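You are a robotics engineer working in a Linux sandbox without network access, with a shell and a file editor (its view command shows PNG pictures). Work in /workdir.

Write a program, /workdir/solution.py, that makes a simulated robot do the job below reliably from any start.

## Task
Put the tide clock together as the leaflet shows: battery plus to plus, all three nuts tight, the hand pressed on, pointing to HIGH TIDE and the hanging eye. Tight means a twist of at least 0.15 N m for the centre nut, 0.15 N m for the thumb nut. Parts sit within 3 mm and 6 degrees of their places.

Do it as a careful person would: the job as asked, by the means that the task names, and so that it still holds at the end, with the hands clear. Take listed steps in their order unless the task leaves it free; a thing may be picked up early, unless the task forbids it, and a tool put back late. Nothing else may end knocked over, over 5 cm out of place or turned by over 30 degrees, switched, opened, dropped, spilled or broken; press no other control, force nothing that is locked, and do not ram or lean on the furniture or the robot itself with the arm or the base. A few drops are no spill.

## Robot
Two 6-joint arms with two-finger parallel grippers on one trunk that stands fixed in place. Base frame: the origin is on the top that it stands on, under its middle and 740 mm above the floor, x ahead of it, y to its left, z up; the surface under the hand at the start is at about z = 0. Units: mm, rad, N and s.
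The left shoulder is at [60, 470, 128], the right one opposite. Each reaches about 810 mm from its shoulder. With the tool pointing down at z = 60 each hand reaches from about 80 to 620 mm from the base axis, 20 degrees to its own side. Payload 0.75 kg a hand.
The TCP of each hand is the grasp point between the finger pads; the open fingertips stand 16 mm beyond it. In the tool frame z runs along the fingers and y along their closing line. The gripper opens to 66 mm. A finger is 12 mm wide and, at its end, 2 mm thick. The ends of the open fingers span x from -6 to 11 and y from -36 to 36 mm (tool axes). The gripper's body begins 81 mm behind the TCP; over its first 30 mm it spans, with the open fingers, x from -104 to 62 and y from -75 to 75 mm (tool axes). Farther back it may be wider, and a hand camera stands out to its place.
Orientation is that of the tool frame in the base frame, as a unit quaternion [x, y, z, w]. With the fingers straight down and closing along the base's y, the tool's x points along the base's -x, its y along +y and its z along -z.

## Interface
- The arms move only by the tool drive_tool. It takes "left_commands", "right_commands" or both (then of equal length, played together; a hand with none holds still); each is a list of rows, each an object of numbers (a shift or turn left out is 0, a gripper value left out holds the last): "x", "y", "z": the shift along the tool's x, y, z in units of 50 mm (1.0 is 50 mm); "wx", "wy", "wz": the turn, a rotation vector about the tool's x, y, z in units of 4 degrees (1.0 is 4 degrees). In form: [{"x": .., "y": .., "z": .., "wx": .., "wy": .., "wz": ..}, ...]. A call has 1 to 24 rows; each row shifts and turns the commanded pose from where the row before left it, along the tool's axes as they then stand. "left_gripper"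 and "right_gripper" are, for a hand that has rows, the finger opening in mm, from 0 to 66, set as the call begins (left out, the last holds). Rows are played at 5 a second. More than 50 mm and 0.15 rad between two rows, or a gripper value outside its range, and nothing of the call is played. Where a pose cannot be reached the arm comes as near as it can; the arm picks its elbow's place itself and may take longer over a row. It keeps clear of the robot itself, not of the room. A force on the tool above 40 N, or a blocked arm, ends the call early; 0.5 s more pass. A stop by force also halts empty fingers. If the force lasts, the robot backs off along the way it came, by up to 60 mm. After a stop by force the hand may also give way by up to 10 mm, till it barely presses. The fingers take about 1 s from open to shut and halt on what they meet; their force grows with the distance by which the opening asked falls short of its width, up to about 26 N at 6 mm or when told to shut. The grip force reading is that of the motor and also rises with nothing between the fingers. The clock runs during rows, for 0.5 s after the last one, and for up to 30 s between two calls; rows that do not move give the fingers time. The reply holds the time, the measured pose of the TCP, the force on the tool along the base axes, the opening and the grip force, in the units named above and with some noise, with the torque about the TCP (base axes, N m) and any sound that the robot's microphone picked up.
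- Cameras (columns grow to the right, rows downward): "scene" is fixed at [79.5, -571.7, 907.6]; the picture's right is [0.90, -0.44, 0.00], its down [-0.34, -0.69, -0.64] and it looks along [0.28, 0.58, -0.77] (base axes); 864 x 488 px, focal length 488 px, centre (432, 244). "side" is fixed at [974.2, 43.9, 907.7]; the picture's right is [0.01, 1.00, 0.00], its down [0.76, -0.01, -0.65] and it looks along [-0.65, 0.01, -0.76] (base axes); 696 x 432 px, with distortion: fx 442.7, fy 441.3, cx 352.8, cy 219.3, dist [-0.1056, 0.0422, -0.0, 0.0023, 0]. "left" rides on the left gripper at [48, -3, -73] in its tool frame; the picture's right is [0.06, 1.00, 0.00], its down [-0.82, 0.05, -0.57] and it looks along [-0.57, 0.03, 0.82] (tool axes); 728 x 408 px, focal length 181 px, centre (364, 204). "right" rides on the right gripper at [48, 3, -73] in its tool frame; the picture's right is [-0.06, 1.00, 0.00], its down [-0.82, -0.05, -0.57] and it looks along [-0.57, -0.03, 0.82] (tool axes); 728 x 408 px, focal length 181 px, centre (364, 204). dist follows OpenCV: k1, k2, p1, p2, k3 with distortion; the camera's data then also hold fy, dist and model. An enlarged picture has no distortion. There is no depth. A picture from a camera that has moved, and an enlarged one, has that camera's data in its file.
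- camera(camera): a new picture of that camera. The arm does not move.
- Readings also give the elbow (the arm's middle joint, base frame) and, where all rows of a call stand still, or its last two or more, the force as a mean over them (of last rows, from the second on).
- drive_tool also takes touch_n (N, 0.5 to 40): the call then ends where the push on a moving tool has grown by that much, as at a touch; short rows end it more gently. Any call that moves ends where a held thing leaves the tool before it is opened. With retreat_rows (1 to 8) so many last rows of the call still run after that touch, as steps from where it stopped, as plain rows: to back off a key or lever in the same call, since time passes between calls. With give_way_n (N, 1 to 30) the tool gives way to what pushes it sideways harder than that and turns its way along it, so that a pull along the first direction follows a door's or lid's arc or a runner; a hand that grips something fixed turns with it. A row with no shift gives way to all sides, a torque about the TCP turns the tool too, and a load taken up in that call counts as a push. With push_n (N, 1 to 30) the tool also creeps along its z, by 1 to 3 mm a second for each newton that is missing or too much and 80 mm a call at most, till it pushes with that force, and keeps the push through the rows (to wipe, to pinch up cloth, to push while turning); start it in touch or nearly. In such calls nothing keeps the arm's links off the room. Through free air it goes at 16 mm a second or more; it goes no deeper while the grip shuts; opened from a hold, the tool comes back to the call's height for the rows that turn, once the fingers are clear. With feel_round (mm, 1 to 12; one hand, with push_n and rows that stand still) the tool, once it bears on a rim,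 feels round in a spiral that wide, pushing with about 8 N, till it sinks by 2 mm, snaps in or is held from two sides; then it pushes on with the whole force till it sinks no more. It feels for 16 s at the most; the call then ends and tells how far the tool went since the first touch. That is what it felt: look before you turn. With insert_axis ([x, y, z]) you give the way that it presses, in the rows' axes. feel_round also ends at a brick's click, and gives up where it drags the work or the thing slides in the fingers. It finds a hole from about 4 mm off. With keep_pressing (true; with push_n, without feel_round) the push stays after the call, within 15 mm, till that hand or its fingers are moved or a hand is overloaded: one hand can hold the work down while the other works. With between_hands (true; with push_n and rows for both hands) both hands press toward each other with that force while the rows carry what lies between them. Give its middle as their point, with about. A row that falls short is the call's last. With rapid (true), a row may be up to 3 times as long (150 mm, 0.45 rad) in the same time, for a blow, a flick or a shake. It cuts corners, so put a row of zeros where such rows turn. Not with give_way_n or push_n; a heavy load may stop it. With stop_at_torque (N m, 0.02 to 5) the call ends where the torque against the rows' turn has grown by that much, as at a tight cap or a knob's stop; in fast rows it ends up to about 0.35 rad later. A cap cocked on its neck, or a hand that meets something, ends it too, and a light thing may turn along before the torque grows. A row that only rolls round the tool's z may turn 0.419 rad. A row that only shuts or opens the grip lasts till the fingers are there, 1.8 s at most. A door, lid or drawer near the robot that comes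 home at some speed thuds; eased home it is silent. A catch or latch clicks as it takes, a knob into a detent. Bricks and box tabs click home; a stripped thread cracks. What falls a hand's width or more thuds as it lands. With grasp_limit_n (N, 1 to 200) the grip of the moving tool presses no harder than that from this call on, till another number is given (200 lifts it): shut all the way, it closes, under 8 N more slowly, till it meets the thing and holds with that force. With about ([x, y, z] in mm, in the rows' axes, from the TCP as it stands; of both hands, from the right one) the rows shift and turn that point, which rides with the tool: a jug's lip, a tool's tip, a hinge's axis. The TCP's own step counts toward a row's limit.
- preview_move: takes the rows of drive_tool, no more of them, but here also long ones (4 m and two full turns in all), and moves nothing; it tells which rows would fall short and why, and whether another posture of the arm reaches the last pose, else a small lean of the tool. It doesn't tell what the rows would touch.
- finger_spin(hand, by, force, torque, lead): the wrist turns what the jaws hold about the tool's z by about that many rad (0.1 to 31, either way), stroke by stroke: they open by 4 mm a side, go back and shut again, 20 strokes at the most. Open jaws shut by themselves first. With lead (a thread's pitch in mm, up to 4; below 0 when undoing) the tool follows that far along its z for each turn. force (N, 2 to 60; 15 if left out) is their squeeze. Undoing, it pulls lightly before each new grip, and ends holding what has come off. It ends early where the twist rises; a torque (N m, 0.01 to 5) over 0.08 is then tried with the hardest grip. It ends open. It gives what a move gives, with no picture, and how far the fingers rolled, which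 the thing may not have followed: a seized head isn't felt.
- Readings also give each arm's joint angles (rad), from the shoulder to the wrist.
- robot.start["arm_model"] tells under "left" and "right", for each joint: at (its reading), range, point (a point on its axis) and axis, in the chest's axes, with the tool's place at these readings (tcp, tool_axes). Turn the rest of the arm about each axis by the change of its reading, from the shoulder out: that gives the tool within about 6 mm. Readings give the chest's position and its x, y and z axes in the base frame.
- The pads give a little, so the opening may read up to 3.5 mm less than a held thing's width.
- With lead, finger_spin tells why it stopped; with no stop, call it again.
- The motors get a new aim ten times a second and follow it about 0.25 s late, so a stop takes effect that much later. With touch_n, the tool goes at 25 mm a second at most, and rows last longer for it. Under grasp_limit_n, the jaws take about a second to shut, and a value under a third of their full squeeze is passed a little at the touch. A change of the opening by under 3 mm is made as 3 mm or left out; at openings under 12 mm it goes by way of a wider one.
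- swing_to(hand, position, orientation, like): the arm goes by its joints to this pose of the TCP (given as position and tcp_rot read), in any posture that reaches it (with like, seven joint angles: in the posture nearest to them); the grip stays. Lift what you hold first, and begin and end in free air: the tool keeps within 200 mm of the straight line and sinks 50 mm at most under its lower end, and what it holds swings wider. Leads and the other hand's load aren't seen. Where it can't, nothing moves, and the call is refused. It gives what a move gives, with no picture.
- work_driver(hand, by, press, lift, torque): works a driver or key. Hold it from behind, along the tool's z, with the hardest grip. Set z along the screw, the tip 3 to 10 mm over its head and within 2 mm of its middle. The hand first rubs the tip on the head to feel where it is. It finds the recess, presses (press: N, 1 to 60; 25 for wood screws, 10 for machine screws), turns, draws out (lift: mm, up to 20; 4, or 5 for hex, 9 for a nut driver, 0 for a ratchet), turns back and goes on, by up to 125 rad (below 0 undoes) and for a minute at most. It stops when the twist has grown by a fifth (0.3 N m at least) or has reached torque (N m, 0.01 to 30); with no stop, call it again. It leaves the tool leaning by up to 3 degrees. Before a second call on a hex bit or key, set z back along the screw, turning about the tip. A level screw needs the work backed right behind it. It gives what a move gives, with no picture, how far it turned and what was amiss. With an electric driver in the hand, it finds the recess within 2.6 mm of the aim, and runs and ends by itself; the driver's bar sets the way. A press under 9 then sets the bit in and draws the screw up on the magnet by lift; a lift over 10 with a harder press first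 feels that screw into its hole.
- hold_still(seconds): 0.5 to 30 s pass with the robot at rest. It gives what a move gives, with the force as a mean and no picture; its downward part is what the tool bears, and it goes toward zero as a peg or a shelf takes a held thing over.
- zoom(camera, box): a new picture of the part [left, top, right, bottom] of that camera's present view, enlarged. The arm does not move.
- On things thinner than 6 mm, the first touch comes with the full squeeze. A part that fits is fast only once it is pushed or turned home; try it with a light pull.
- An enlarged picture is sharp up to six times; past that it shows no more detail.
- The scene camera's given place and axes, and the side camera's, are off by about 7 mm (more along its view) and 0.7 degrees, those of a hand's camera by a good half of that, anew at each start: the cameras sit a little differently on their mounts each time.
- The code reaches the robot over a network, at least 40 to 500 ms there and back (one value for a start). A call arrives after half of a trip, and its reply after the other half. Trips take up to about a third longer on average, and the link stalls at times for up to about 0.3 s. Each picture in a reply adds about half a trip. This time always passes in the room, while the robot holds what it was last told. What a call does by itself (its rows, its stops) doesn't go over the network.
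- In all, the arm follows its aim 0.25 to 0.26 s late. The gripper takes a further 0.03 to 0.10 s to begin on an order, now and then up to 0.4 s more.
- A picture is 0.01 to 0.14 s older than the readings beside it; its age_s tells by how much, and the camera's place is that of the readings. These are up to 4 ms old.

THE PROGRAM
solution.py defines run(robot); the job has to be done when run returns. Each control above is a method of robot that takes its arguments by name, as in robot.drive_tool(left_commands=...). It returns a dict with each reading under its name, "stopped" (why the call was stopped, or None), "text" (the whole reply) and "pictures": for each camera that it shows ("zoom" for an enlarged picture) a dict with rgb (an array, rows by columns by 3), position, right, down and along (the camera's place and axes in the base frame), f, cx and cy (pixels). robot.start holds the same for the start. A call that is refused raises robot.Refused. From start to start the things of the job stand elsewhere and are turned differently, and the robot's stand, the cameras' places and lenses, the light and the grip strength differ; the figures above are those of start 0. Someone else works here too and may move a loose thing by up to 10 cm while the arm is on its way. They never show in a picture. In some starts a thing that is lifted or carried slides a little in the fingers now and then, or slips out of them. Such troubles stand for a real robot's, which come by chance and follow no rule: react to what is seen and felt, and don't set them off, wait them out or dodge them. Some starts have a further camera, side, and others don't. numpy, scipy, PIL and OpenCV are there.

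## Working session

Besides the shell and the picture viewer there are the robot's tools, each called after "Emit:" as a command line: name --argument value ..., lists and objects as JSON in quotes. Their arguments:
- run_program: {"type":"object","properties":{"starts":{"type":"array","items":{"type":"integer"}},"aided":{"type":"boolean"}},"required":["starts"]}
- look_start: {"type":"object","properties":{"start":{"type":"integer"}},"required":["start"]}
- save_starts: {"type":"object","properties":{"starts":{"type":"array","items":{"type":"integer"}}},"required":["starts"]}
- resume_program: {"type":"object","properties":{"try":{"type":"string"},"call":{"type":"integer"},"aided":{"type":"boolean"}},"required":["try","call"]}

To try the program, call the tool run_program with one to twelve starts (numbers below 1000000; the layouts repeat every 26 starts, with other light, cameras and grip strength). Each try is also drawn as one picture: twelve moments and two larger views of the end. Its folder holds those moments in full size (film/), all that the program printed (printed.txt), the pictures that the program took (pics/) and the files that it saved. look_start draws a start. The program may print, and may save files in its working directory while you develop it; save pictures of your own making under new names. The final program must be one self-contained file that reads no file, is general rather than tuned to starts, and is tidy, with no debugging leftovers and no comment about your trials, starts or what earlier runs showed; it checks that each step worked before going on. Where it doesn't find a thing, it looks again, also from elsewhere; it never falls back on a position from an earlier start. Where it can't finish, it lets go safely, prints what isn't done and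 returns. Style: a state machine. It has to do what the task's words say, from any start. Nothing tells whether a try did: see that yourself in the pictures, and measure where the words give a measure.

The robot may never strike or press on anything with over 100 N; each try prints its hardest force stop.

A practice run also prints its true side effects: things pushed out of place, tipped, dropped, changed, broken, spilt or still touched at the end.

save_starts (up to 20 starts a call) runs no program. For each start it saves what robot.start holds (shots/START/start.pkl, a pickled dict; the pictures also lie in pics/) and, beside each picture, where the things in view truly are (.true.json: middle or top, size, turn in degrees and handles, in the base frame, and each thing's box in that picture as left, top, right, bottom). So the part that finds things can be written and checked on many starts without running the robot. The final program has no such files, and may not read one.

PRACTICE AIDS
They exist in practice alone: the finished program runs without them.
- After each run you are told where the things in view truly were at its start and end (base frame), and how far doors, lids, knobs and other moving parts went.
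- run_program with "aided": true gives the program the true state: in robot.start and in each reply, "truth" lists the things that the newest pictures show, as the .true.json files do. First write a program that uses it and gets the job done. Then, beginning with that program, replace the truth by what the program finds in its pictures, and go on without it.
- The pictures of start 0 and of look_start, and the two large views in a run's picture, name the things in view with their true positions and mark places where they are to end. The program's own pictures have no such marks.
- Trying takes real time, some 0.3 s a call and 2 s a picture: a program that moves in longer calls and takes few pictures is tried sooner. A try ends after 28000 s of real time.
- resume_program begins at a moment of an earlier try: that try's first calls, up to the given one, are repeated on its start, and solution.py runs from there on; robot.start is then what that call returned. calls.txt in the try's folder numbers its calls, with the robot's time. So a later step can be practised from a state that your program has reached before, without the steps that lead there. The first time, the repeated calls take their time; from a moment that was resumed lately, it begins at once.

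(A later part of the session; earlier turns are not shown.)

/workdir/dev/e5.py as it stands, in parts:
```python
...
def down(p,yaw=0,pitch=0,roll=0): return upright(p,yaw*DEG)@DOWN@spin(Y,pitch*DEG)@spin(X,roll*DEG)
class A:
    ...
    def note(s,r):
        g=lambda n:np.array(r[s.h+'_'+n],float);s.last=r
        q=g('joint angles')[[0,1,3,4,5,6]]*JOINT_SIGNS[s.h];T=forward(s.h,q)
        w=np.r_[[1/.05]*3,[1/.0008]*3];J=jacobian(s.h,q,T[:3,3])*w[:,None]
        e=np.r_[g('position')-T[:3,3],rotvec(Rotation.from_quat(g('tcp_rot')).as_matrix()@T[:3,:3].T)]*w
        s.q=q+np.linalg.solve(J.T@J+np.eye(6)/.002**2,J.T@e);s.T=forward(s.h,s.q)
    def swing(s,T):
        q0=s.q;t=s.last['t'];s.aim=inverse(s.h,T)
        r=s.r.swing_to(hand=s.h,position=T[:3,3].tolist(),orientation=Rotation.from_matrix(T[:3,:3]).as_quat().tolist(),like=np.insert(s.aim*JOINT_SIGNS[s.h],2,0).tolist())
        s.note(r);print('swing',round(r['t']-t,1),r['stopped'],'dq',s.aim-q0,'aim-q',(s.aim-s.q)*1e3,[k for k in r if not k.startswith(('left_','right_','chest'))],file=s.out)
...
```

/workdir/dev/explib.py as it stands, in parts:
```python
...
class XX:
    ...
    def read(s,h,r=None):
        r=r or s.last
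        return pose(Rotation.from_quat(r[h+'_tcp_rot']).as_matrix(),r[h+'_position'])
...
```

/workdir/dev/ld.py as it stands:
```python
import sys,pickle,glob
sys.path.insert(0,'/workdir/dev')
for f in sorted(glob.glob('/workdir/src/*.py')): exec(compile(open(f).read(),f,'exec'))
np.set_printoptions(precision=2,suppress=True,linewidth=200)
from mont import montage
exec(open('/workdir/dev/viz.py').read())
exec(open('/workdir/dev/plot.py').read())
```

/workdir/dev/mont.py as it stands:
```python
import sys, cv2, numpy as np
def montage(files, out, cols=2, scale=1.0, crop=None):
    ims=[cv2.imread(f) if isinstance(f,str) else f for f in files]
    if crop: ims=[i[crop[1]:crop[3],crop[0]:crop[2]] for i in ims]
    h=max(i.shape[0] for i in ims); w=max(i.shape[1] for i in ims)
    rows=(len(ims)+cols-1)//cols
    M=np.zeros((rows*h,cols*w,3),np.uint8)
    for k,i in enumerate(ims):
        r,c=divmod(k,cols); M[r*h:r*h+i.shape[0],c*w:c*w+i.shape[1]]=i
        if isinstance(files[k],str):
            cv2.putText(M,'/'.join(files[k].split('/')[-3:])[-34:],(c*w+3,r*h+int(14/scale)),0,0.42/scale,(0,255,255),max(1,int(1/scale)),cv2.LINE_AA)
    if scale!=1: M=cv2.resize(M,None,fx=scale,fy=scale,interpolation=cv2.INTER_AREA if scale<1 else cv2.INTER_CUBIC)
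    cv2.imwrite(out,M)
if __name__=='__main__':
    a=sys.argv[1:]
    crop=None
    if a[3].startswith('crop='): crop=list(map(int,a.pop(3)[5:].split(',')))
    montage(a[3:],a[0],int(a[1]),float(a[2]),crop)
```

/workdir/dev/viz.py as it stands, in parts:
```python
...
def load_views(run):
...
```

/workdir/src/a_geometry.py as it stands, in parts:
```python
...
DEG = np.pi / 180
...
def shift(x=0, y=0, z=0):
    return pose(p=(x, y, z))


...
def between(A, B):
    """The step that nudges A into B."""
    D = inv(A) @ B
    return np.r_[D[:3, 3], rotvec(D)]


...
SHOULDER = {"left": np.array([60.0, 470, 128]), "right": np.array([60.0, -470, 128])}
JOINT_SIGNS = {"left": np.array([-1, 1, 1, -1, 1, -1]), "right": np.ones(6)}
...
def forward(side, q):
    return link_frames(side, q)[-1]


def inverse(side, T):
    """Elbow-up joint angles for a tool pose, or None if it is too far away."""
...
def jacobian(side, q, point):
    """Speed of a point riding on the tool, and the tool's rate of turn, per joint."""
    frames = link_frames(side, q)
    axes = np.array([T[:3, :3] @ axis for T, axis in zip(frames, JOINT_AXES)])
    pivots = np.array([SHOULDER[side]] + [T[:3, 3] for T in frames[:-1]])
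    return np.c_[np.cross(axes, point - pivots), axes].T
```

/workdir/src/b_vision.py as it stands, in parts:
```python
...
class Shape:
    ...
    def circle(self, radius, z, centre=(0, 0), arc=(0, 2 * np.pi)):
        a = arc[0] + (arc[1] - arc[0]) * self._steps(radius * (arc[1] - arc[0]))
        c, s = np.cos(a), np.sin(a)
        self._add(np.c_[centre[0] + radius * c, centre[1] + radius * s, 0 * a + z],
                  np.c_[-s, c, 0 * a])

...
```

```bash
cd /workdir; cat $(ls -d runs/* | tail -1)/out.txt | sed 's/  */ /g'
```

```text
swing 1.7 None dq [-0.72 0.49 -0.25 -0. -0.25 0.85] aim-q [ -4.17 -3.35 -13.37 1.21 -5.55 1.33] ['stopped', 'text', 't', 'pictures']
 err [ 0. 3. -9.] asked [ -4.2 6.2 105.7 1.2 -134.2 0. ] got [ -5.2 16.3 120.6 12.5 -139.3 1.4] aim-q [-2. -0.1 -5. 0.7 -0.9 -1.4]
 err [-1.39 0.4 -4.1 ] asked [ 1. -10.1 -15. -11.3 5.1 -0. ] got [ 3.7 -0.1 -16.4 -22. 13.5 1.2] aim-q [ 0.3 -19.9 -8.6 -1.3 -2.4 -1.2]
 err [ 0.1 -0.5 -4.1] asked [-2.7 -9.9 1.4 10.7 -8.4 -0. ] got [-3.4 -0.2 0.2 11.4 -8.4 0.6] aim-q [ -1.2 -29.6 -3.8 0. -1. -0.6]
 err [-0.1 -0.2 -4.2] asked [ 0.8 -9.7 1.2 -0.7 -0. -0. ] got [ 0.1 0. 0.4 -0.2 1.4 0.1] aim-q [ 0.9 -39.4 -2.9 -1.7 -3.1 -0.1]
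 err [-0.3 -0.1 -3.1] asked [ 0.6 -9.7 0.8 -0. -1.4 -0. ] got [-0.4 -3.8 2.1 0.4 -1.9 -1.6] aim-q [ 1.9 -45.3 -4.2 -1.2 -0.5 1.6]
 err [-0.1 0. 1.6] asked [ 1. -6. -1.2 -0.8 0. -0. ] got [ 0.6 -9.6 -1. -0.3 -0. 2.1] aim-q [ 2.3 -41.6 -8.9 -2.2 -1.5 -2.1]

 err [-0.2 1.9 -0.6] asked [ 0.4 8.8 25.5 -0. -30.4 -0. ] got [ 2.4 3.6 35.5 -0.4 -35. 2.3] aim-q [ 0.2 5.1 -14.2 -0.7 4. -2.3]
 err [-1. 0.9 -4.1] asked [ -2.1 5.2 -10. -0. 4.5 -4.8] got [ -3.8 8.9 -1.9 2.6 1.1 -12.7] aim-q [ 0.6 1.4 -17. -3.7 1. 0.8]
 err [-0.9 0.3 2.1] asked [ 1.8 -3.7 -8.2 -2.7 3.4 7.8] got [ 1.1 -11.6 -3.1 -3.9 0.5 14.4] aim-q [ 0.9 -33.8 -22.1 -1. 3.9 0.4]

 err [ 1.29 -1.29 2.5 ] asked [ 0.7 14. 19.3 1.2 -27.6 -6.6] got [ 1.1 15.5 8.5 1.8 -22.8 -3.4] aim-q [ 0.5 -0. -3.4 -0.5 -0.8 -2.4]
 err [0.1 0.69 0.5 ] asked [-0.4 -1.5 10.8 -0.6 -4.7 -0. ] got [ 0.8 -1.8 9.5 -0.8 -0.6 0.8] aim-q [ -0.6 -33.5 -2.2 -0.7 -4.9 -1.8]
 err [ 0.5 -1. -1.2] asked [-1.2 0.3 1.3 0. -4.1 -4. ] got [-0.8 3.5 0.3 -1.6 -8.4 -0.4] aim-q [-1. -3.2 -1.3 1. -0.5 -5.9]

creep [-0.1 0.6 -1.8]
creep [-0.1 0.3 -1.1]
 err [ 1.9 -2.1 -0.8] asked [ -1.5 -27.4 -172.9 2.6 196.2 -3.6] got [ -0.8 -15. -189.1 2.3 202.1 -5.7] aim-q [ -1.8 -45.8 -5.8 -0.2 -2. -3.8]
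swing 1.7 None dq [-0.13 0.37 -0.6 0. 0.23 -1. ] aim-q [ -1.52 -2.26 -20.48 1.84 7.15 -3.57] ['stopped', 'text', 't', 'pictures']
 err [-1. -0.39 -1.7 ] asked [ -1.5 -41.5 185.7 1.8 -159.8 -3.6] got [ -4. -38.7 186.3 3.2 -159.5 -10.6] aim-q [ 0.7 -48.6 -1.9 -1.6 -0.8 3.2]
 err [-0.69 -0.62 0.41] asked [ 2.5 -2.8 -0.7 -1.3 -0. 7. ] got [ 0.9 -3.5 -0.8 -1.5 -1.2 7.7] aim-q [ 2.1 -48. -5.7 -0.5 -0.2 -0.2]
 err [ 1.19 -0.89 -1.3 ] asked [ 1.6 0.7 0. 0. 0.9 -0. ] got [ 2.9 3.9 -1.3 -0.2 -4.4 0.6] aim-q [ 0.8 -6.5 -2.5 -0.8 3.3 0.9]
 err [ 0.7 0.3 -1.5] asked [-1.3 -3.2 1.4 0. 5.3 -0. ] got [ 0.6 -1.3 2.9 -1. 3.6 0.5] aim-q [ -1.2 -49.9 -3.4 -0. 4.9 1. ]
 err [ 0. 1.6 -0.3] asked [-2. -1.9 -1.5 1.5 1.7 -0. ] got [-0.1 -1.6 -1.1 0.3 8.3 -0.1] aim-q [ -3.1 -50.3 -6. -0.4 -1.7 1.6]
 err [-0.9 -0.6 1.3] asked [-1.9 -0.4 -0.4 1.1 -6.7 -0. ] got [-3.7 -2.5 -0.8 0.6 -6.8 0.7] aim-q [ -1.3 -48.1 -5.6 0.1 -0.6 0.8]

 err [ 0. -0.3 1.7] asked [ 1.8 -0.4 38.4 0.5 -35.2 -0. ] got [ 1.6 -1.5 34.7 0.3 -33.1 1.7] aim-q [ 1. -47. 0.2 0.3 -2.8 -0.2]
 err [ 0.2 1.1 -4.8] asked [ 0.2 1.1 3.7 0. -2.2 -4. ] got [ 1. 0.5 20.8 1.6 -14.4 1.2] aim-q [ 0.2 -5.9 -16.8 -1.7 9.4 -2. ]
 err [ 0.6 0.4 -3. ] asked [ -0.8 0.6 -17.1 -1.4 12.2 -5.2] got [ 0. 4.8 -14.7 0. 10.2 0. ] aim-q [ -2.1 -10.1 -8. -1.9 0.3 -7.2]

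 err [0.4 0.21 1.9 ] asked [ -0.8 -4.9 32.1 -1.4 -31.8 -5.2] got [ 0.5 -0.5 18. -2.7 -17.9 -7.6] aim-q [ -3.4 -51.3 -2.7 -0.7 -4.4 -4.8]
 err [ 0.31 -0.21 1.21] asked [ -1.3 -4.3 14.1 1.3 -13.9 0. ] got [ -0.3 -8.7 18. -0.7 -19.3 -0.2] aim-q [ -4.5 -46.9 -6.6 2.2 0.9 -2.3]
 err [-0.6 0.31 -4. ] asked [-1. 4.4 -3.8 2. 5.4 0. ] got [ -1.7 1.5 14.7 1.9 -10.5 0.1] aim-q [ -3.8 -7.2 -26.5 2.3 16.2 -2.6]

creep [-0.19 0.09 -0.09]
creep [-0.11 -0.19 -0. ]
 err [-0.59 0.49 5.21] asked [ 1.7 44.1 -295.2 -1.2 249.9 3.7] got [ 1.3 40.8 -307.1 -1.5 260.3 -0.5] aim-q [ 0.6 -4. -14.6 -0.3 5.9 4. ]
swing 2.8 None dq [ 0.71 -1.25 1.59 0. -0.34 0.02] aim-q [ 5.05 -21. 1.88 -2.32 -3.17 1.25] ['stopped', 'text', 't', 'pictures']
 err [ 0.5 -0.3 3.1] asked [ 5. 3.5 120.4 -2.3 -146.2 0. ] got [ 1.7 0.7 111.7 0.6 -137.6 -0.6] aim-q [ 4. -1.2 2.1 -3.3 -7.6 0.2]
 err [-0.4 0.19 0.8 ] asked [ 3.4 2.7 8.7 -3. -8.6 0. ] got [ 8.6 -0.9 8.5 -8.2 -6.5 2.2] aim-q [-1.3 2.5 2.3 2. -9.7 -2.6]
 err [ 0.5 -0.6 0.1] asked [-5.3 3.7 0. 5.3 -2.1 -0. ] got [-7.6 4.7 -0.9 5.8 -3.9 -2.6] aim-q [-1.4 1.4 -5.3 1.9 -7.8 2.2]
 err [-1.4 0.5 5.4] asked [ 2.4 -1. 1. -0. 1.9 0. ] got [ -1.6 -27.3 0.7 3.6 6.5 -2.6] aim-q [ 2.7 -20.6 2.7 -1.6 1.2 2.2]
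 err [0. 0.2 0.1] asked [ 4. 26.3 0.3 -4.1 -4.7 4.9] got [ 1.2 22.6 2.6 -0.2 -7.8 -0.7] aim-q [ 5.5 5.2 0.4 -1.8 -4.7 9.6]
 err [ 1.6 -0.6 0.2] asked [ 2.8 3.7 -2.2 -3.9 3.1 5.6] got [ 5.8 7.6 -5.7 -7.1 -0.4 15.5] aim-q [ 2.5 1.3 -11.2 1.3 4.7 -0.3]

 err [-0.1 0.09 1.2 ] asked [ -3. 5.8 31.1 3.2 -33.9 -9.9] got [ 0. 2.1 29.6 0.3 -31.4 -2.2] aim-q [ -4.5 5.1 1.9 4.8 -7.2 -12.5]
 err [ 0.3 -0.3 -0.3] asked [-3. 3.8 1.5 2.9 -2.5 -7.7] got [ -8.5 3.8 2.5 7.7 -5.8 -20.3] aim-q [ 1. 5. 0.9 -0.1 -3.9 0.2]
 err [-1.2 0.9 0.1] asked [ 5.4 -0. -1. -4.8 3.3 12.7] got [ 3.8 -1. -0.7 -0.9 10. 4. ] aim-q [ 4.2 -6.8 -11.5 -2.6 -1.9 8.3]

 err [-1.3 2.5 0.9] asked [ 1.7 12.3 26.5 -4. -44.8 8.6] got [ 14.4 5.7 28. -7.4 -36.8 26.4] aim-q [ -8.5 11.6 -0.6 0.8 -12. -9.5]
 err [ 0.8 0.61 -0.9 ] asked [-12.7 6.6 -1.5 3.4 -8.1 -17.8] got [ -9.8 10.4 -1.1 4.8 -11.4 -21. ] aim-q [ -1.9 7.8 -11.9 -1.5 -8.7 3.4]
 err [1.51 0.2 1.5 ] asked [-2.9 -3.8 -0.4 -1.4 3.3 0. ] got [ 1. -5.1 -4.8 -1.9 2.9 1.5] aim-q [ -5.8 -19.3 -7.6 1.2 -1.6 -4.6]

creep [ 0.89 -0.5 1.59]
creep [0.1 0.2 0.7]
 err [ 0.4 -2.1 -1.7] asked [ -5.8 -41.3 -162.8 2.2 215.7 0. ] got [ -12. -39.1 -158.6 -0.7 206. -6.5] aim-q [ 0.4 -21.6 -11.8 1.4 8.1 3.4]
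```

```bash
cd /workdir && sed -n '1,/^    def step/p' dev/e5.py | head -n -1 > dev/e6.py && cat >> dev/e6.py <<'E'
    def raw(s,aim,wait=0):
        Ts=[forward(s.h,s.aim),forward(s.h,aim)]
        rows=[dict(zip(('x','y','z','wx','wy','wz'),map(float,between(a,b)/np.r_[[50]*3,[4*DEG]*3]))) for a,b in zip(Ts,Ts[1:])]+[{'x':0.}]*wait
        s.note(s.r.drive_tool(**{s.h+'_commands':rows}));s.aim=aim
        s.log.append((aim,s.q,s.last))
import os,time
def run(robot):
    out=open('out.txt','w');k=int(os.getcwd().split('start')[-1])//26;t=time.time()
    a=A(robot,'left',out)
    a.swing(down((330,100,120),-90));a.note(robot.hold_still(seconds=2))
    d=np.array([(.5,0,0,0,0,0),(0,2,0,0,0,0),(0,0,1.2,0,0,0),(0,0,0,.6,0,0),(0,0,0,0,.8,0),(.5,2,1.2,.6,.8,.6)][k])/1000
    for n,sg in ((16,1),(4,0),(36,-1),(4,0),(24,1)):
        for i in range(n): a.raw(a.aim+sg*d)
    pickle.dump(a.log,open('log.pkl','wb'));print(round(time.time()-t))
E
cat src/a_geometry.py dev/e6.py > solution.py
cat > dev/plot.py <<'E'
def plot(series,w=480,h=260,title=''):
    im=np.full((h,w,3),255,np.uint8);cols=[(0,0,0),(0,0,255),(0,160,0),(255,0,0),(200,0,200),(0,160,200)]
    series=[(np.arange(len(s)),np.array(s)) if not isinstance(s,tuple) else (np.array(s[0]),np.array(s[1])) for s in series]
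    x0=min(s[0].min() for s in series);x1=max(s[0].max() for s in series);y0=min(s[1].min() for s in series);y1=max(s[1].max() for s in series)+1e-9
    for (x,y),c in zip(series,cols):
        P=np.c_[10+(x-x0)/(x1-x0)*(w-20),h-10-(y-y0)/(y1-y0)*(h-30)].astype(np.int32)
        cv2.polylines(im,[P],False,c,1,cv2.LINE_AA)
        for p in P: cv2.circle(im,tuple(map(int,p)),1,c,-1)
    cv2.putText(im,f'{title} y {y0:.1f}..{y1:.1f} x {x0:.1f}..{x1:.1f}',(5,14),0,.45,(0,0,0),1,cv2.LINE_AA);return im
E
echo "exec(open('/workdir/dev/plot.py').read())" >> dev/ld.py
```

```text
(no output)
```

Emit:
run_program --starts '[0,26,52,78,104,130]' --aided true

```text
start 0: the program ran to its end; ended at 87 s after 86 calls; force stops 0; side effects: none; picture: runs/009_start0/film.png
truly, at the start (base frame, mm): tide clock back middle [344.0, 102.0, 35.0], turned -88.0 degrees; clock movement middle [254.0, 509.0, 30.0], turned -166.0 degrees; tide dial middle [385.0, 340.0, 26.0], turned -90.0 degrees; porthole rim middle [360.0, -149.0, 27.0], turned -180.0 degrees; battery middle [348.0, 264.0, 15.0], turned 18.0 degrees; centre nut middle [357.0, -56.0, 14.0], turned 81.0 degrees; clock hand middle [527.0, 487.0, 6.0], turned -89.0 degrees; thumb nut middle [182.0, -159.0, 7.0], turned -150.0 degrees; thumb nut middle [198.0, -306.0, 15.0], turned 95.0 degrees; movement board middle [335.0, 360.0, 10.0], turned -90.0 degrees; porthole board middle [323.0, -188.0, 4.0], turned -93.0 degrees; tide clock leaflet middle [593.0, 115.0, 133.0], turned -86.0 degrees; toy piano key C5 middle [832.0, -399.0, 119.0], slid to -0.0 (shut 0.0, open 8.0)
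truly, at the end (base frame, mm): tide clock back middle [344.0, 102.0, 35.0], turned -88.0 degrees; clock movement middle [254.0, 509.0, 30.0], turned -166.0 degrees; tide dial middle [385.0, 340.0, 26.0], turned -90.0 degrees; porthole rim middle [360.0, -149.0, 27.0], turned -180.0 degrees; battery middle [348.0, 264.0, 15.0], turned 18.0 degrees; centre nut middle [357.0, -56.0, 14.0], turned 81.0 degrees; clock hand middle [527.0, 487.0, 6.0], turned -89.0 degrees; thumb nut middle [182.0, -159.0, 7.0], turned -150.0 degrees; thumb nut middle [198.0, -306.0, 15.0], turned 95.0 degrees; tide clock leaflet middle [593.0, 115.0, 133.0], turned -86.0 degrees; movement board middle [335.0, 360.0, 10.0], turned -90.0 degrees; porthole board middle [323.0, -188.0, 4.0], turned -93.0 degrees; toy piano key C5 middle [832.0, -399.0, 119.0], slid to -0.0 (shut 0.0, open 8.0)
truly, parts that move: toy piano key C5 slides from 0 (shut) to 8 (open) mm: -0 at the start, -0 to -0 on the way, -0 at the end
65

start 26: the program ran to its end; ended at 70 s after 86 calls; force stops 0; side effects: none; picture: runs/009_start26/film.png
truly, at the start (base frame, mm): tide clock back middle [344.0, 102.0, 35.0], turned -88.0 degrees; clock movement middle [254.0, 509.0, 30.0], turned -166.0 degrees; tide dial middle [385.0, 340.0, 26.0], turned -90.0 degrees; porthole rim middle [360.0, -149.0, 27.0], turned -180.0 degrees; battery middle [348.0, 264.0, 15.0], turned 18.0 degrees; centre nut middle [357.0, -56.0, 14.0], turned 81.0 degrees; clock hand middle [527.0, 487.0, 6.0], turned -89.0 degrees; thumb nut middle [182.0, -159.0, 7.0], turned -150.0 degrees; thumb nut middle [198.0, -306.0, 15.0], turned 95.0 degrees; movement board middle [335.0, 360.0, 10.0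], turned -90.0 degrees; porthole board middle [323.0, -188.0, 4.0], turned -93.0 degrees; tide clock leaflet middle [593.0, 115.0, 133.0], turned -86.0 degrees
truly, at the end (base frame, mm): tide clock back middle [344.0, 102.0, 35.0], turned -88.0 degrees; clock movement middle [254.0, 509.0, 30.0], turned -166.0 degrees; tide dial middle [385.0, 340.0, 26.0], turned -90.0 degrees; porthole rim middle [360.0, -149.0, 27.0], turned -180.0 degrees; battery middle [348.0, 264.0, 15.0], turned 18.0 degrees; centre nut middle [357.0, -56.0, 14.0], turned 81.0 degrees; clock hand middle [527.0, 487.0, 6.0], turned -89.0 degrees; thumb nut middle [182.0, -159.0, 7.0], turned -150.0 degrees; thumb nut middle [198.0, -306.0, 15.0], turned 95.0 degrees; tide clock leaflet middle [593.0, 115.0, 133.0], turned -86.0 degrees; movement board middle [335.0, 360.0, 10.0], turned -90.0 degrees; porthole board middle [323.0, -188.0, 4.0], turned -93.0 degrees
57

start 52: the program ran to its end; ended at 71 s after 86 calls; force stops 0; side effects: none; picture: runs/009_start52/film.png
truly, at the start (base frame, mm): tide clock back middle [344.0, 102.0, 35.0], turned -88.0 degrees; clock movement middle [254.0, 509.0, 30.0], turned -166.0 degrees; tide dial middle [385.0, 340.0, 26.0], turned -90.0 degrees; porthole rim middle [360.0, -149.0, 27.0], turned -180.0 degrees; battery middle [348.0, 264.0, 15.0], turned 18.0 degrees; centre nut middle [357.0, -56.0, 14.0], turned 81.0 degrees; clock hand middle [527.0, 487.0, 6.0], turned -89.0 degrees; thumb nut middle [182.0, -159.0, 7.0], turned -150.0 degrees; thumb nut middle [198.0, -306.0, 15.0], turned 95.0 degrees; movement board middle [335.0, 360.0, 10.0], turned -90.0 degrees; porthole board middle [323.0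, -188.0, 4.0], turned -93.0 degrees; tide clock leaflet middle [593.0, 115.0, 133.0], turned -86.0 degrees; toy piano key C5 middle [832.0, -399.0, 119.0], slid to -0.0 (shut 0.0, open 8.0)
truly, at the end (base frame, mm): tide clock back middle [344.0, 102.0, 35.0], turned -88.0 degrees; clock movement middle [254.0, 509.0, 30.0], turned -166.0 degrees; tide dial middle [385.0, 340.0, 26.0], turned -90.0 degrees; porthole rim middle [360.0, -149.0, 27.0], turned -180.0 degrees; battery middle [348.0, 264.0, 15.0], turned 18.0 degrees; centre nut middle [357.0, -56.0, 14.0], turned 81.0 degrees; clock hand middle [527.0, 487.0, 6.0], turned -89.0 degrees; thumb nut middle [182.0, -159.0, 7.0], turned -150.0 degrees; thumb nut middle [198.0, -306.0, 15.0], turned 95.0 degrees; tide clock leaflet middle [593.0, 115.0, 133.0], turned -86.0 degrees; movement board middle [335.0, 360.0, 10.0], turned -90.0 degrees; porthole board middle [323.0, -188.0, 4.0], turned -93.0 degrees; toy piano key C5 middle [832.0, -399.0, 119.0], slid to -0.0 (shut 0.0, open 8.0)
truly, parts that move: toy piano key C5 slides from 0 (shut) to 8 (open) mm: -0 at the start, -0 to -0 on the way, -0 at the end
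56

start 78: the program ran to its end; ended at 69 s after 86 calls; force stops 0; side effects: none; picture: runs/009_start78/film.png
truly, at the start (base frame, mm): tide clock back middle [344.0, 102.0, 35.0], turned -88.0 degrees; clock movement middle [254.0, 509.0, 30.0], turned -166.0 degrees; tide dial middle [385.0, 340.0, 26.0], turned -90.0 degrees; porthole rim middle [360.0, -149.0, 27.0], turned -180.0 degrees; battery middle [348.0, 264.0, 15.0], turned 18.0 degrees; centre nut middle [357.0, -56.0, 14.0], turned 81.0 degrees; clock hand middle [527.0, 487.0, 6.0], turned -89.0 degrees; thumb nut middle [182.0, -159.0, 7.0], turned -150.0 degrees; thumb nut middle [198.0, -306.0, 15.0], turned 95.0 degrees; movement board middle [335.0, 360.0, 10.0], turned -90.0 degrees; porthole board middle [323.0, -188.0, 4.0], turned -93.0 degrees; tide clock leaflet middle [593.0, 115.0, 133.0], turned -86.0 degrees; toy piano key C5 middle [832.0, -399.0, 119.0], slid to -0.0 (shut 0.0, open 8.0)
truly, at the end (base frame, mm): tide clock back middle [344.0, 102.0, 35.0], turned -88.0 degrees; clock movement middle [254.0, 509.0, 30.0], turned -166.0 degrees; tide dial middle [385.0, 340.0, 26.0], turned -90.0 degrees; porthole rim middle [360.0, -149.0, 27.0], turned -180.0 degrees; battery middle [348.0, 264.0, 15.0], turned 18.0 degrees; centre nut middle [357.0, -56.0, 14.0], turned 81.0 degrees; clock hand middle [527.0, 487.0, 6.0], turned -89.0 degrees; thumb nut middle [182.0, -159.0, 7.0], turned -150.0 degrees; thumb nut middle [198.0, -306.0, 15.0], turned 95.0 degrees; tide clock leaflet middle [593.0, 115.0, 133.0], turned -86.0 degrees; movement board middle [335.0, 360.0, 10.0], turned -90.0 degrees; porthole board middle [323.0, -188.0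, 4.0], turned -93.0 degrees; toy piano key C5 middle [832.0, -399.0, 119.0], slid to -0.0 (shut 0.0, open 8.0)
truly, parts that move: toy piano key C5 slides from 0 (shut) to 8 (open) mm: -0 at the start, -0 to -0 on the way, -0 at the end
57

start 104: the program ran to its end; ended at 93 s after 86 calls; force stops 0; side effects: none; picture: runs/009_start104/film.png
truly, at the start (base frame, mm): tide clock back middle [344.0, 102.0, 35.0], turned -88.0 degrees; clock movement middle [254.0, 509.0, 30.0], turned -166.0 degrees; tide dial middle [385.0, 340.0, 26.0], turned -90.0 degrees; porthole rim middle [360.0, -149.0, 27.0], turned -180.0 degrees; battery middle [348.0, 264.0, 15.0], turned 18.0 degrees; centre nut middle [357.0, -56.0, 14.0], turned 81.0 degrees; clock hand middle [527.0, 487.0, 6.0], turned -89.0 degrees; thumb nut middle [182.0, -159.0, 7.0], turned -150.0 degrees; thumb nut middle [198.0, -306.0, 15.0], turned 95.0 degrees; movement board middle [335.0, 360.0, 10.0], turned -90.0 degrees; porthole board middle [323.0, -188.0, 4.0], turned -93.0 degrees; tide clock leaflet middle [593.0, 115.0, 133.0], turned -86.0 degrees
truly, at the end (base frame, mm): tide clock back middle [344.0, 102.0, 35.0], turned -88.0 degrees; clock movement middle [254.0, 509.0, 30.0], turned -166.0 degrees; tide dial middle [385.0, 340.0, 26.0], turned -90.0 degrees; porthole rim middle [360.0, -149.0, 27.0], turned -180.0 degrees; battery middle [348.0, 264.0, 15.0], turned 18.0 degrees; centre nut middle [357.0, -56.0, 14.0], turned 81.0 degrees; clock hand middle [527.0, 487.0, 6.0], turned -89.0 degrees; thumb nut middle [182.0, -159.0, 7.0], turned -150.0 degrees; thumb nut middle [198.0, -306.0, 15.0], turned 95.0 degrees; tide clock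 leaflet middle [593.0, 115.0, 133.0], turned -86.0 degrees; movement board middle [335.0, 360.0, 10.0], turned -90.0 degrees; porthole board middle [323.0, -188.0, 4.0], turned -93.0 degrees
74

start 130: the program ran to its end; ended at 72 s after 86 calls; force stops 0; side effects: none; picture: runs/009_start130/film.png
truly, at the start (base frame, mm): tide clock back middle [344.0, 102.0, 35.0], turned -88.0 degrees; clock movement middle [254.0, 509.0, 30.0], turned -166.0 degrees; tide dial middle [385.0, 340.0, 26.0], turned -90.0 degrees; porthole rim middle [360.0, -149.0, 27.0], turned -180.0 degrees; battery middle [348.0, 264.0, 15.0], turned 18.0 degrees; centre nut middle [357.0, -56.0, 14.0], turned 81.0 degrees; clock hand middle [527.0, 487.0, 6.0], turned -89.0 degrees; thumb nut middle [182.0, -159.0, 7.0], turned -150.0 degrees; thumb nut middle [198.0, -306.0, 15.0], turned 95.0 degrees; porthole board middle [323.0, -188.0, 4.0], turned -93.0 degrees; movement board middle [335.0, 360.0, 10.0], turned -90.0 degrees; tide clock leaflet middle [593.0, 115.0, 133.0], turned -86.0 degrees
truly, at the end (base frame, mm): tide clock back middle [344.0, 102.0, 35.0], turned -88.0 degrees; clock movement middle [254.0, 509.0, 30.0], turned -166.0 degrees; tide dial middle [385.0, 340.0, 26.0], turned -90.0 degrees; porthole rim middle [360.0, -149.0, 27.0], turned -180.0 degrees; battery middle [348.0, 264.0, 15.0], turned 18.0 degrees; centre nut middle [357.0, -56.0, 14.0], turned 81.0 degrees; clock hand middle [527.0, 487.0, 6.0], turned -89.0 degrees; thumb nut middle [182.0, -159.0, 7.0], turned -150.0 degrees; thumb nut middle [198.0, -306.0, 15.0], turned 95.0 degrees; tide clock leaflet middle [593.0, 115.0, 133.0], turned -86.0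 degrees; movement board middle [335.0, 360.0, 10.0], turned -90.0 degrees; porthole board middle [323.0, -188.0, 4.0], turned -93.0 degrees
61
```

```bash
cd /workdir; cat > tmp/v.py <<'E'
exec(open('/workdir/dev/ld.py').read())
ims=[]
for k in range(5):
    L=pickle.load(open(glob.glob(f'runs/009_start{26*k}/log.pkl')[0],'rb'))
    A=np.array([l[0] for l in L])*1e3;Q=np.array([l[1] for l in L])*1e3
    P=np.array([l[2]['left_position'] for l in L]);J=jacobian('left',L[0][1],P[0])[:3,k]
    d=(P-P[0])@J/(J@J);rest=P-P[0]-np.outer(d,J)
    ims.append(plot([A[:,k]-A[0,k],Q[:,k]-A[0,k],d*1e3+Q[0,k]-A[0,k]],title=f'joint {k}'))
    print(k,'cross',np.ptp(rest,axis=0),'dt',(L[-1][2]['t']-L[0][2]['t'])/len(L))
montage(ims,'tmp/a.png',3,1)
E
python3 tmp/v.py
```

```text
0 cross [1.67 2.28 4.3 ] dt 0.9666666666666666
1 cross [1.41 3.09 0.08] dt 0.7738095238095238
2 cross [1.29 3.02 2.99] dt 0.7797619047619048
3 cross [1.51 2.06 2.9 ] dt 0.7654761904761904
4 cross [1.1  0.84 4.17] dt 1.036904761904762
```

View /workdir/tmp/a.png

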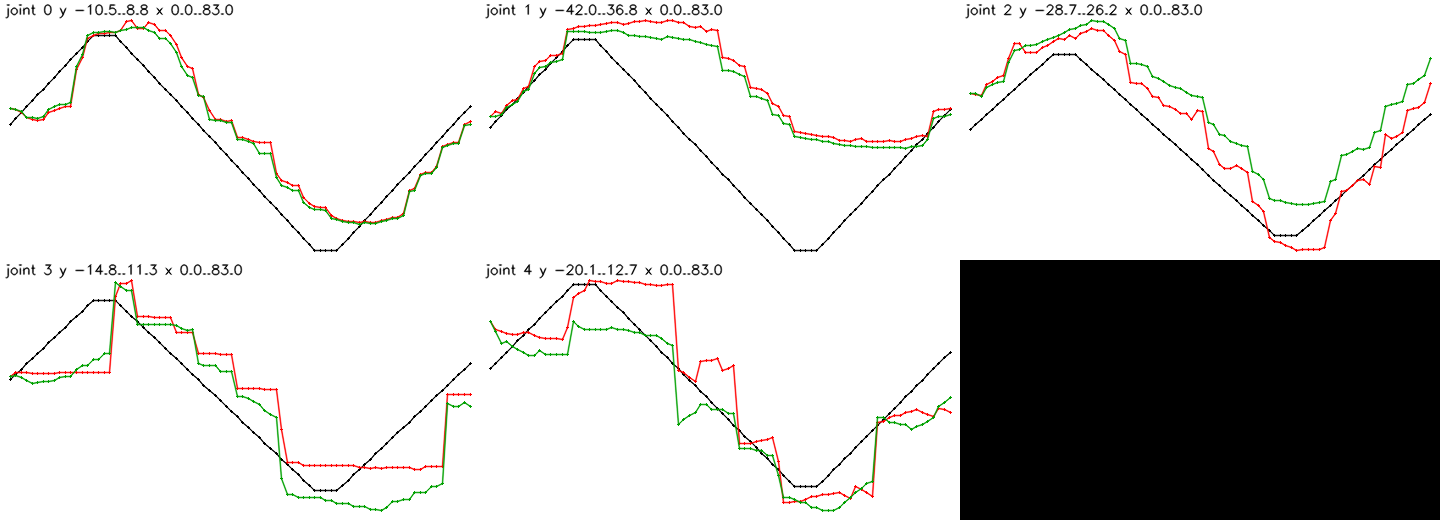

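```bash
cd /workdir && sed -n '1,/^    def step/p' dev/e5.py | head -n -1 > dev/e7.py && cat >> dev/e7.py <<'E'
    def raw(s,aims):
        Ts=[forward(s.h,a) for a in [s.aim]+list(aims)]
        rows=[dict(zip(('x','y','z','wx','wy','wz'),map(float,between(a,b)/np.r_[[50]*3,[4*DEG]*3]))) for a,b in zip(Ts,Ts[1:])]
        s.note(s.r.drive_tool(**{s.h+'_commands':rows}));s.aim=aims[-1]
import os,time
def lin(a,b,n): return [a+(b-a)*(i+1)/n for i in range(n)]
def run(robot):
    out=open('out.txt','w');k=int(os.getcwd().split('start')[-1])
    a=A(robot,'left',out);T=down((330,100,120),-90);rng=np.random.default_rng(0)
    a.swing(T);g=a.aim.copy()
    for up,n,wig in ((12,4,(20,30)),(12,10,(20,30)),(12,2,(20,30)),(12,4,(20,0)),(25,6,(20,30))):
        R=[];Q=[]
        for i in range(10):
            d=np.r_[rng.uniform(-1,1,2),rng.uniform(-2,2)]
            q=inverse('left',shift(*d)@T);top=inverse('left',shift(*(d+up*Z))@T);w=np.array([wig[0],0,0,wig[1],0,wig[0]])/1000
            a.raw(lin(a.aim,top+w,2)+[top+w]+lin(top+w,top,2)+lin(top,q,n)+[q]*2)
            if i: R.append(a.T[:3,3]-T[:3,3]-d);Q.append((a.q-q)*1e3)
        print(up,n,wig,'mean',np.mean(R,0),'sd',np.std(R,0),'q',np.mean(Q,0),np.std(Q,0),file=out)
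        for _ in range(2):
            T1=a.T;a.note(robot.hold_still(seconds=1.5));print('   creep',a.T[:3,3]-T1[:3,3],file=out,end='')
        print(file=out)
E
cat src/a_geometry.py dev/e7.py > solution.py
```

```text
(no output)
```

Emit:
run_program --starts '[0,1]' --aided true

```text
start 0: the program ran to its end; ended at 185 s after 61 calls; force stops 0; side effects: none; picture: runs/010_start0/film.png
truly, at the start (base frame, mm): tide clock back middle [344.0, 102.0, 35.0], turned -88.0 degrees; clock movement middle [254.0, 509.0, 30.0], turned -166.0 degrees; tide dial middle [385.0, 340.0, 26.0], turned -90.0 degrees; porthole rim middle [360.0, -149.0, 27.0], turned -180.0 degrees; battery middle [348.0, 264.0, 15.0], turned 18.0 degrees; centre nut middle [357.0, -56.0, 14.0], turned 81.0 degrees; clock hand middle [527.0, 487.0, 6.0], turned -89.0 degrees; thumb nut middle [182.0, -159.0, 7.0], turned -150.0 degrees; thumb nut middle [198.0, -306.0, 15.0], turned 95.0 degrees; movement board middle [335.0, 360.0, 10.0], turned -90.0 degrees; porthole board middle [323.0, -188.0, 4.0], turned -93.0 degrees; tide clock leaflet middle [593.0, 115.0, 133.0], turned -86.0 degrees; toy piano key C5 middle [832.0, -399.0, 119.0], slid to -0.0 (shut 0.0, open 8.0)
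truly, at the end (base frame, mm): tide clock back middle [344.0, 102.0, 35.0], turned -88.0 degrees; clock movement middle [254.0, 509.0, 30.0], turned -166.0 degrees; tide dial middle [385.0, 340.0, 26.0], turned -90.0 degrees; porthole rim middle [360.0, -149.0, 27.0], turned -180.0 degrees; battery middle [348.0, 264.0, 15.0], turned 18.0 degrees; centre nut middle [357.0, -56.0, 14.0], turned 81.0 degrees; clock hand middle [527.0, 487.0, 6.0], turned -89.0 degrees; thumb nut middle [182.0, -159.0, 7.0], turned -150.0 degrees; thumb nut middle [198.0, -306.0, 15.0], turned 95.0 degrees; tide clock leaflet middle [593.0, 115.0, 133.0], turned -86.0 degrees; movement board middle [335.0, 360.0, 10.0], turned -90.0 degrees; porthole board middle [323.0, -188.0, 4.0], turned -93.0 degrees; toy piano key C5 middle [832.0, -399.0, 119.0], slid to -0.0 (shut 0.0, open 8.0)
truly, parts that move: toy piano key C5 slides from 0 (shut) to 8 (open) mm: -0 at the start, -0 to -0 on the way, -0 at the end

start 1: the program ran to its end; ended at 177 s after 61 calls; force stops 0; side effects: none; picture: runs/010_start1/film.png
truly, at the start (base frame, mm): tide clock back middle [265.0, 37.0, 35.0], turned -91.0 degrees; clock movement middle [318.0, 473.0, 31.0], turned -133.0 degrees; tide dial middle [343.0, 306.0, 26.0], turned -92.0 degrees; porthole rim middle [325.0, -165.0, 27.0], turned 146.0 degrees; battery middle [114.0, 243.0, 7.0], turned -57.0 degrees; centre nut middle [41.0, -72.0, 6.0], turned -162.0 degrees; clock hand middle [344.0, 195.0, 14.0], turned 97.0 degrees; thumb nut middle [90.0, -157.0, 7.0], turned -13.0 degrees; thumb nut middle [159.0, -167.0, 15.0], turned -91.0 degrees; movement board middle [294.0, 328.0, 10.0], turned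 -92.0 degrees; porthole board middle [285.0, -210.0, 4.0], turned -90.0 degrees; toy piano key C5 middle [782.0, -449.0, 119.0], slid to -0.0 (shut 0.0, open 8.0); toy piano key C5 sharp middle [796.0, -408.0, 125.0], slid to -0.0 (shut 0.0, open 8.0); toy piano key D5 middle [810.0, -449.0, 119.0], slid to -0.0 (shut 0.0, open 8.0); tide clock leaflet middle [550.0, 50.0, 133.0], turned -90.0 degrees; toy piano key D5 sharp middle [824.0, -408.0, 125.0], slid to -0.0 (shut 0.0, open 8.0)
truly, at the end (base frame, mm): tide clock back middle [265.0, 37.0, 35.0], turned -91.0 degrees; clock movement middle [318.0, 473.0, 31.0], turned -133.0 degrees; tide dial middle [343.0, 306.0, 26.0], turned -92.0 degrees; porthole rim middle [325.0, -165.0, 27.0], turned 146.0 degrees; battery middle [114.0, 243.0, 7.0], turned -57.0 degrees; centre nut middle [41.0, -72.0, 6.0], turned -162.0 degrees; clock hand middle [344.0, 195.0, 14.0], turned 97.0 degrees; thumb nut middle [90.0, -157.0, 7.0], turned -13.0 degrees; thumb nut middle [159.0, -167.0, 15.0], turned -91.0 degrees; tide clock leaflet middle [550.0, 50.0, 133.0], turned -90.0 degrees; movement board middle [294.0, 328.0, 10.0], turned -92.0 degrees; porthole board middle [285.0, -210.0, 4.0], turned -90.0 degrees; toy piano key C5 middle [782.0, -449.0, 119.0], slid to -0.0 (shut 0.0, open 8.0); toy piano key C5 sharp middle [796.0, -408.0, 125.0], slid to -0.0 (shut 0.0, open 8.0); toy piano key D5 middle [810.0, -449.0, 119.0], slid to -0.0 (shut 0.0, open 8.0); toy piano key D5 sharp middle [824.0, -408.0, 125.0], slid to -0.0 (shut 0.0, open 8.0)
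truly, parts that move: toy piano key C5 slides from 0 (shut) to 8 (open) mm: -0 at the start, -0 to -0 on the way, -0 at the end; toy piano key C5 sharp slides from 0 (shut) to 8 (open) mm: -0 at the start, -0 to -0 on the way, -0 at the end; toy piano key D5 slides from 0 (shut) to 8 (open) mm: -0 at the start, -0 to -0 on the way, -0 at the end; toy piano key D5 sharp slides from 0 (shut) to 8 (open) mm: -0 at the start, -0 to -0 on the way, -0 at the end
```

```bash
cd /workdir; cat runs/010*/out.txt | sed 's/  */ /g'
```

```text
swing 1.7 None dq [-0.72 0.51 -0.05 -0. -0.47 0.85] aim-q [ -3.49 -2.04 -14.43 1.47 -5.57 1.92] ['stopped', 'text', 't', 'truth', 'pictures']
12 4 (20, 30) mean [ 0.62 0.91 -3.73] sd [0.52 0.45 1.64] q [ 1.04 11.04 -4.49 2.88 7.29 3.97] [1.37 2.62 3.4 2.32 2.66 1.86]
 creep [-0.3 0.1 -0.7] creep [-0.3 -0. -0.5]
12 10 (20, 30) mean [ 0.39 0.8 -4.64] sd [0.43 0.4 1.04] q [ 1.63 13.17 -4.71 0.21 7.69 5.19] [0.87 2.37 2.5 1.67 1.23 1.45]
 creep [-0.4 0.3 -0.5] creep [-0.2 0.1 -0.5]
12 2 (20, 30) mean [ 0.38 1.12 -5.72] sd [0.54 0.12 1.44] q [ 1.84 15.26 -4.3 0.63 8.34 4.65] [1.45 2.52 2.28 2.17 3.28 1.88]
 creep [-0.2 0.19 -0.5 ] creep [-0. 0. -0.5]
12 4 (20, 0) mean [ 0.03 0.56 -4.58] sd [0.46 0.55 1.57] q [ 0.08 15.25 -8.16 1.61 12.26 2.53] [1.06 1.93 3.45 1.02 2.02 1.2 ]
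 creep [-0.2 0.2 -0.4] creep [ 0. 0.1 -0.4]
25 6 (20, 30) mean [-0.12 0.54 -4.01] sd [0.51 0.54 1.46] q [ 0.24 12.14 -5.26 0.56 8.91 3.92] [1.53 1.88 4.23 2.57 3.58 1.63]
 creep [-0.5 -0. -0.9] creep [-0.2 -0. -0.4]
swing 1.7 None dq [-0.77 0.48 -0.17 -0. -0.32 0.8 ] aim-q [ -0.39 -1.02 -17.08 -4.29 -4.39 14.4 ] ['stopped', 'text', 't', 'truth', 'pictures']
12 4 (20, 30) mean [ 0.68 0.71 -2.78] sd [0.37 0.36 0.78] q [ 0.83 8.21 -3.34 3. 4.91 2.99] [0.94 2.38 4.42 1.36 4.82 3.42]
 creep [-0.21 0.31 -0.61] creep [-0.2 0.3 -0.8]
12 10 (20, 30) mean [ 0.77 0.5 -3.17] sd [0.4 0.4 1.74] q [ 1.99 12.17 -8.21 0.03 10.09 1.37] [0.73 2.7 3.91 1.45 3.43 3.12]
 creep [-0.2 0.2 -0.5] creep [-0.2 0.1 -0.4]
12 2 (20, 30) mean [ 0.62 0.69 -4.84] sd [0.31 0.64 1.3 ] q [ 1.89 15.08 -7.03 0.25 9.59 4.46] [1.21 2.21 3.94 1.41 3.65 2.66]
 creep [-0.2 0.2 -0.7] creep [-0.2 0.1 -0.5]
12 4 (20, 0) mean [ 0.51 0.37 -4.96] sd [0.52 0.29 1.19] q [ 2.78 15.61 -7.47 -3.32 9.14 3.59] [1.18 1.88 2.24 0.93 1.48 1.28]
 creep [-0.2 0.1 -0.4] creep [-0.4 0.39 0. ]
25 6 (20, 30) mean [ 0.28 0.2 -3.18] sd [0.26 0.23 1.29] q [ 0.31 11.74 -7.5 1.04 9.38 2.26] [0.64 1.67 2.96 1.57 3.84 3.27]
 creep [-0.2 0.4 -0.4] creep [-0.2 0.1 -0.5]
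```

```bash
cd /workdir
cat > tmp/v.py <<'E'
exec(open('/workdir/dev/ld.py').read())
ims=[]
def tau(h,q,r):
    return jacobian(h,q,forward(h,q)[:3,3]).T@np.r_[np.array(r[h+'_wrist_force'])/1000,r[h+'_moment']]
for k in range(6):
    L=pickle.load(open(glob.glob(f'runs/009_start{26*k}/log.pkl')[0],'rb'))
    E=np.array([l[0]-l[1] for l in L]);Tq=np.array([tau('left',l[1],l[2]) for l in L])
    print(k,[ (np.polyfit(E[:,j],Tq[:,j],1).round(2).tolist(),round(np.corrcoef(E[:,j],Tq[:,j])[0,1],2).item()) for j in ([k] if k<5 else range(6))])
for s in (1,3,4):
    st,log=pickle.load(open(f'runs/007_start{s}/log.pkl','rb'))
    for h in SHOULDER:
        E=[];Tq=[]
        for n,k,r,c in log:
            if h+'_commands' in k:
                q=np.array(r[h+'_joint angles'])[[0,1,3,4,5,6]]*JOINT_SIGNS[h];E.append(inverse(h,c[h])-q);Tq.append(tau(h,q,r))
        E=np.array(E);Tq=np.array(Tq)
        print(s,h,[ (np.polyfit(E[:,j],Tq[:,j],1).round(2).tolist(),round(np.corrcoef(E[:,j],Tq[:,j])[0,1],2).item()) for j in range(6)])
E
python3 tmp/v.py
```

```text
0 [([-29.99, -0.02], -0.35)]
1 [([-10.59, -0.11], -0.45)]
2 [([-46.18, -0.04], -0.28)]
3 [([-9.89, 0.01], -0.41)]
4 [([-33.76, 0.13], -0.5)]
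5 [([-28.87, -0.03], -0.21), ([-28.41, -0.49], -0.83), ([-55.71, -0.37], -0.24), ([-13.93, 0.0], -0.22), ([2.39, -0.07], 0.02), ([-2.03, -0.0], -0.32)]
1 left [([1.65, 0.11], 0.56), ([2.93, 0.25], 0.33), ([-10.06, 0.12], -0.58), ([-0.01, -0.04], -0.01), ([4.42, 0.06], 0.19), ([0.01, -0.0], 0.22)]
1 right [([3.41, -0.04], 0.18), ([3.34, 0.24], 0.2), ([-12.51, 0.32], -0.5), ([1.92, -0.02], 0.22), ([18.43, 0.21], 0.28), ([-0.04, -0.0], -0.17)]
3 left [([1.28, 0.06], 0.15), ([0.01, 0.09], 0.0), ([-10.22, -0.15], -0.48), ([0.42, 0.03], 0.05), ([7.94, -0.16], 0.32), ([-0.0, 0.01], -0.03)]
3 right [([2.91, 0.09], 0.02), ([-7.37, 0.33], -0.18), ([-143.09, 0.02], -0.91), ([-3.28, 0.06], -0.12), ([-41.15, 0.37], -0.25), ([-0.26, -0.01], -0.07)]
4 left [([0.09, -0.06], 0.01), ([0.58, 0.17], 0.02), ([-20.53, 0.45], -0.54), ([2.4, -0.05], 0.24), ([17.45, 0.33], 0.39), ([0.0, 0.0], 0.04)]
4 right [([1.63, 0.02], 0.01), ([-8.82, 0.21], -0.24), ([-83.84, 0.26], -0.7), ([1.36, 0.0], 0.05), ([-70.09, 0.26], -0.38), ([-0.51, -0.0], -0.1)]
```

```bash
cd /workdir && cat dev/e4.py; cat > tmp/v.py <<'E'
exec(open('/workdir/dev/ld.py').read())
W=load_views('006_start0');V=load_views('007_start1')
g=lambda v:(255*(v.rgb[...,::-1]/255.)**.5).astype(np.uint8)
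montage([g(W[i]) for i in (7,8,9,10)]+[g(v) for v in V[:2]],'/workdir/tmp/a.png',2,.9)
E
python3 tmp/v.py
```

```text
def run(robot):
    x=XX(robot)
    t=[t for t in robot.start['truth'] if t['name']=='tide clock back'][0]
    B=np.array(t['centre'])-[8.5,0,5]
    rng=np.random.default_rng(1)
    x.go('right',down([300,-470,230],0))
    for h,n in (('left',16),('right',16)):
        i=0;sg=1 if h=='left' else -1
        x.go(h,down([450,sg*470,200],0))
        for g in (66,20,66):
            x.go(h,x.cmd[h],grip=g,wait=6);x.show(h)
            if x.last['t']<1e9: x.call('zoom',camera=h,box=[264,140,464,250])
        while i<n:
            if h=='left': p=rng.uniform([200,0,120],[400,520,260]) if i%2 else B+rng.uniform([-50,-50,95],[30,60,140])
            else: p=rng.uniform([200,-400,120],[400,60,260])
            d=B-p
            yaw=np.degrees(np.arctan2(d[1],d[0]))+rng.uniform(-4,4) if norm(d[:2])>80 else rng.uniform(-180,180)
            el=np.degrees(np.arctan2(d[:2]@[np.cos(yaw*DEG),np.sin(yaw*DEG)],-d[2]))
            T=down(p,yaw,-max(0,el-rng.uniform(0,25)),rng.uniform(-4,4))
            q=inverse(h,T)
            if not within_limits(q) or q[4]<.4 or abs(q[3])>1.3 or link_frames(h,q)[3][0,3]<190: continue
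            x.go(h,T,wait=4);x.show(h);zoomat(x,h,B,115);i+=1
        x.go(h,down([380,sg*470,250],0))
    x.save()
```

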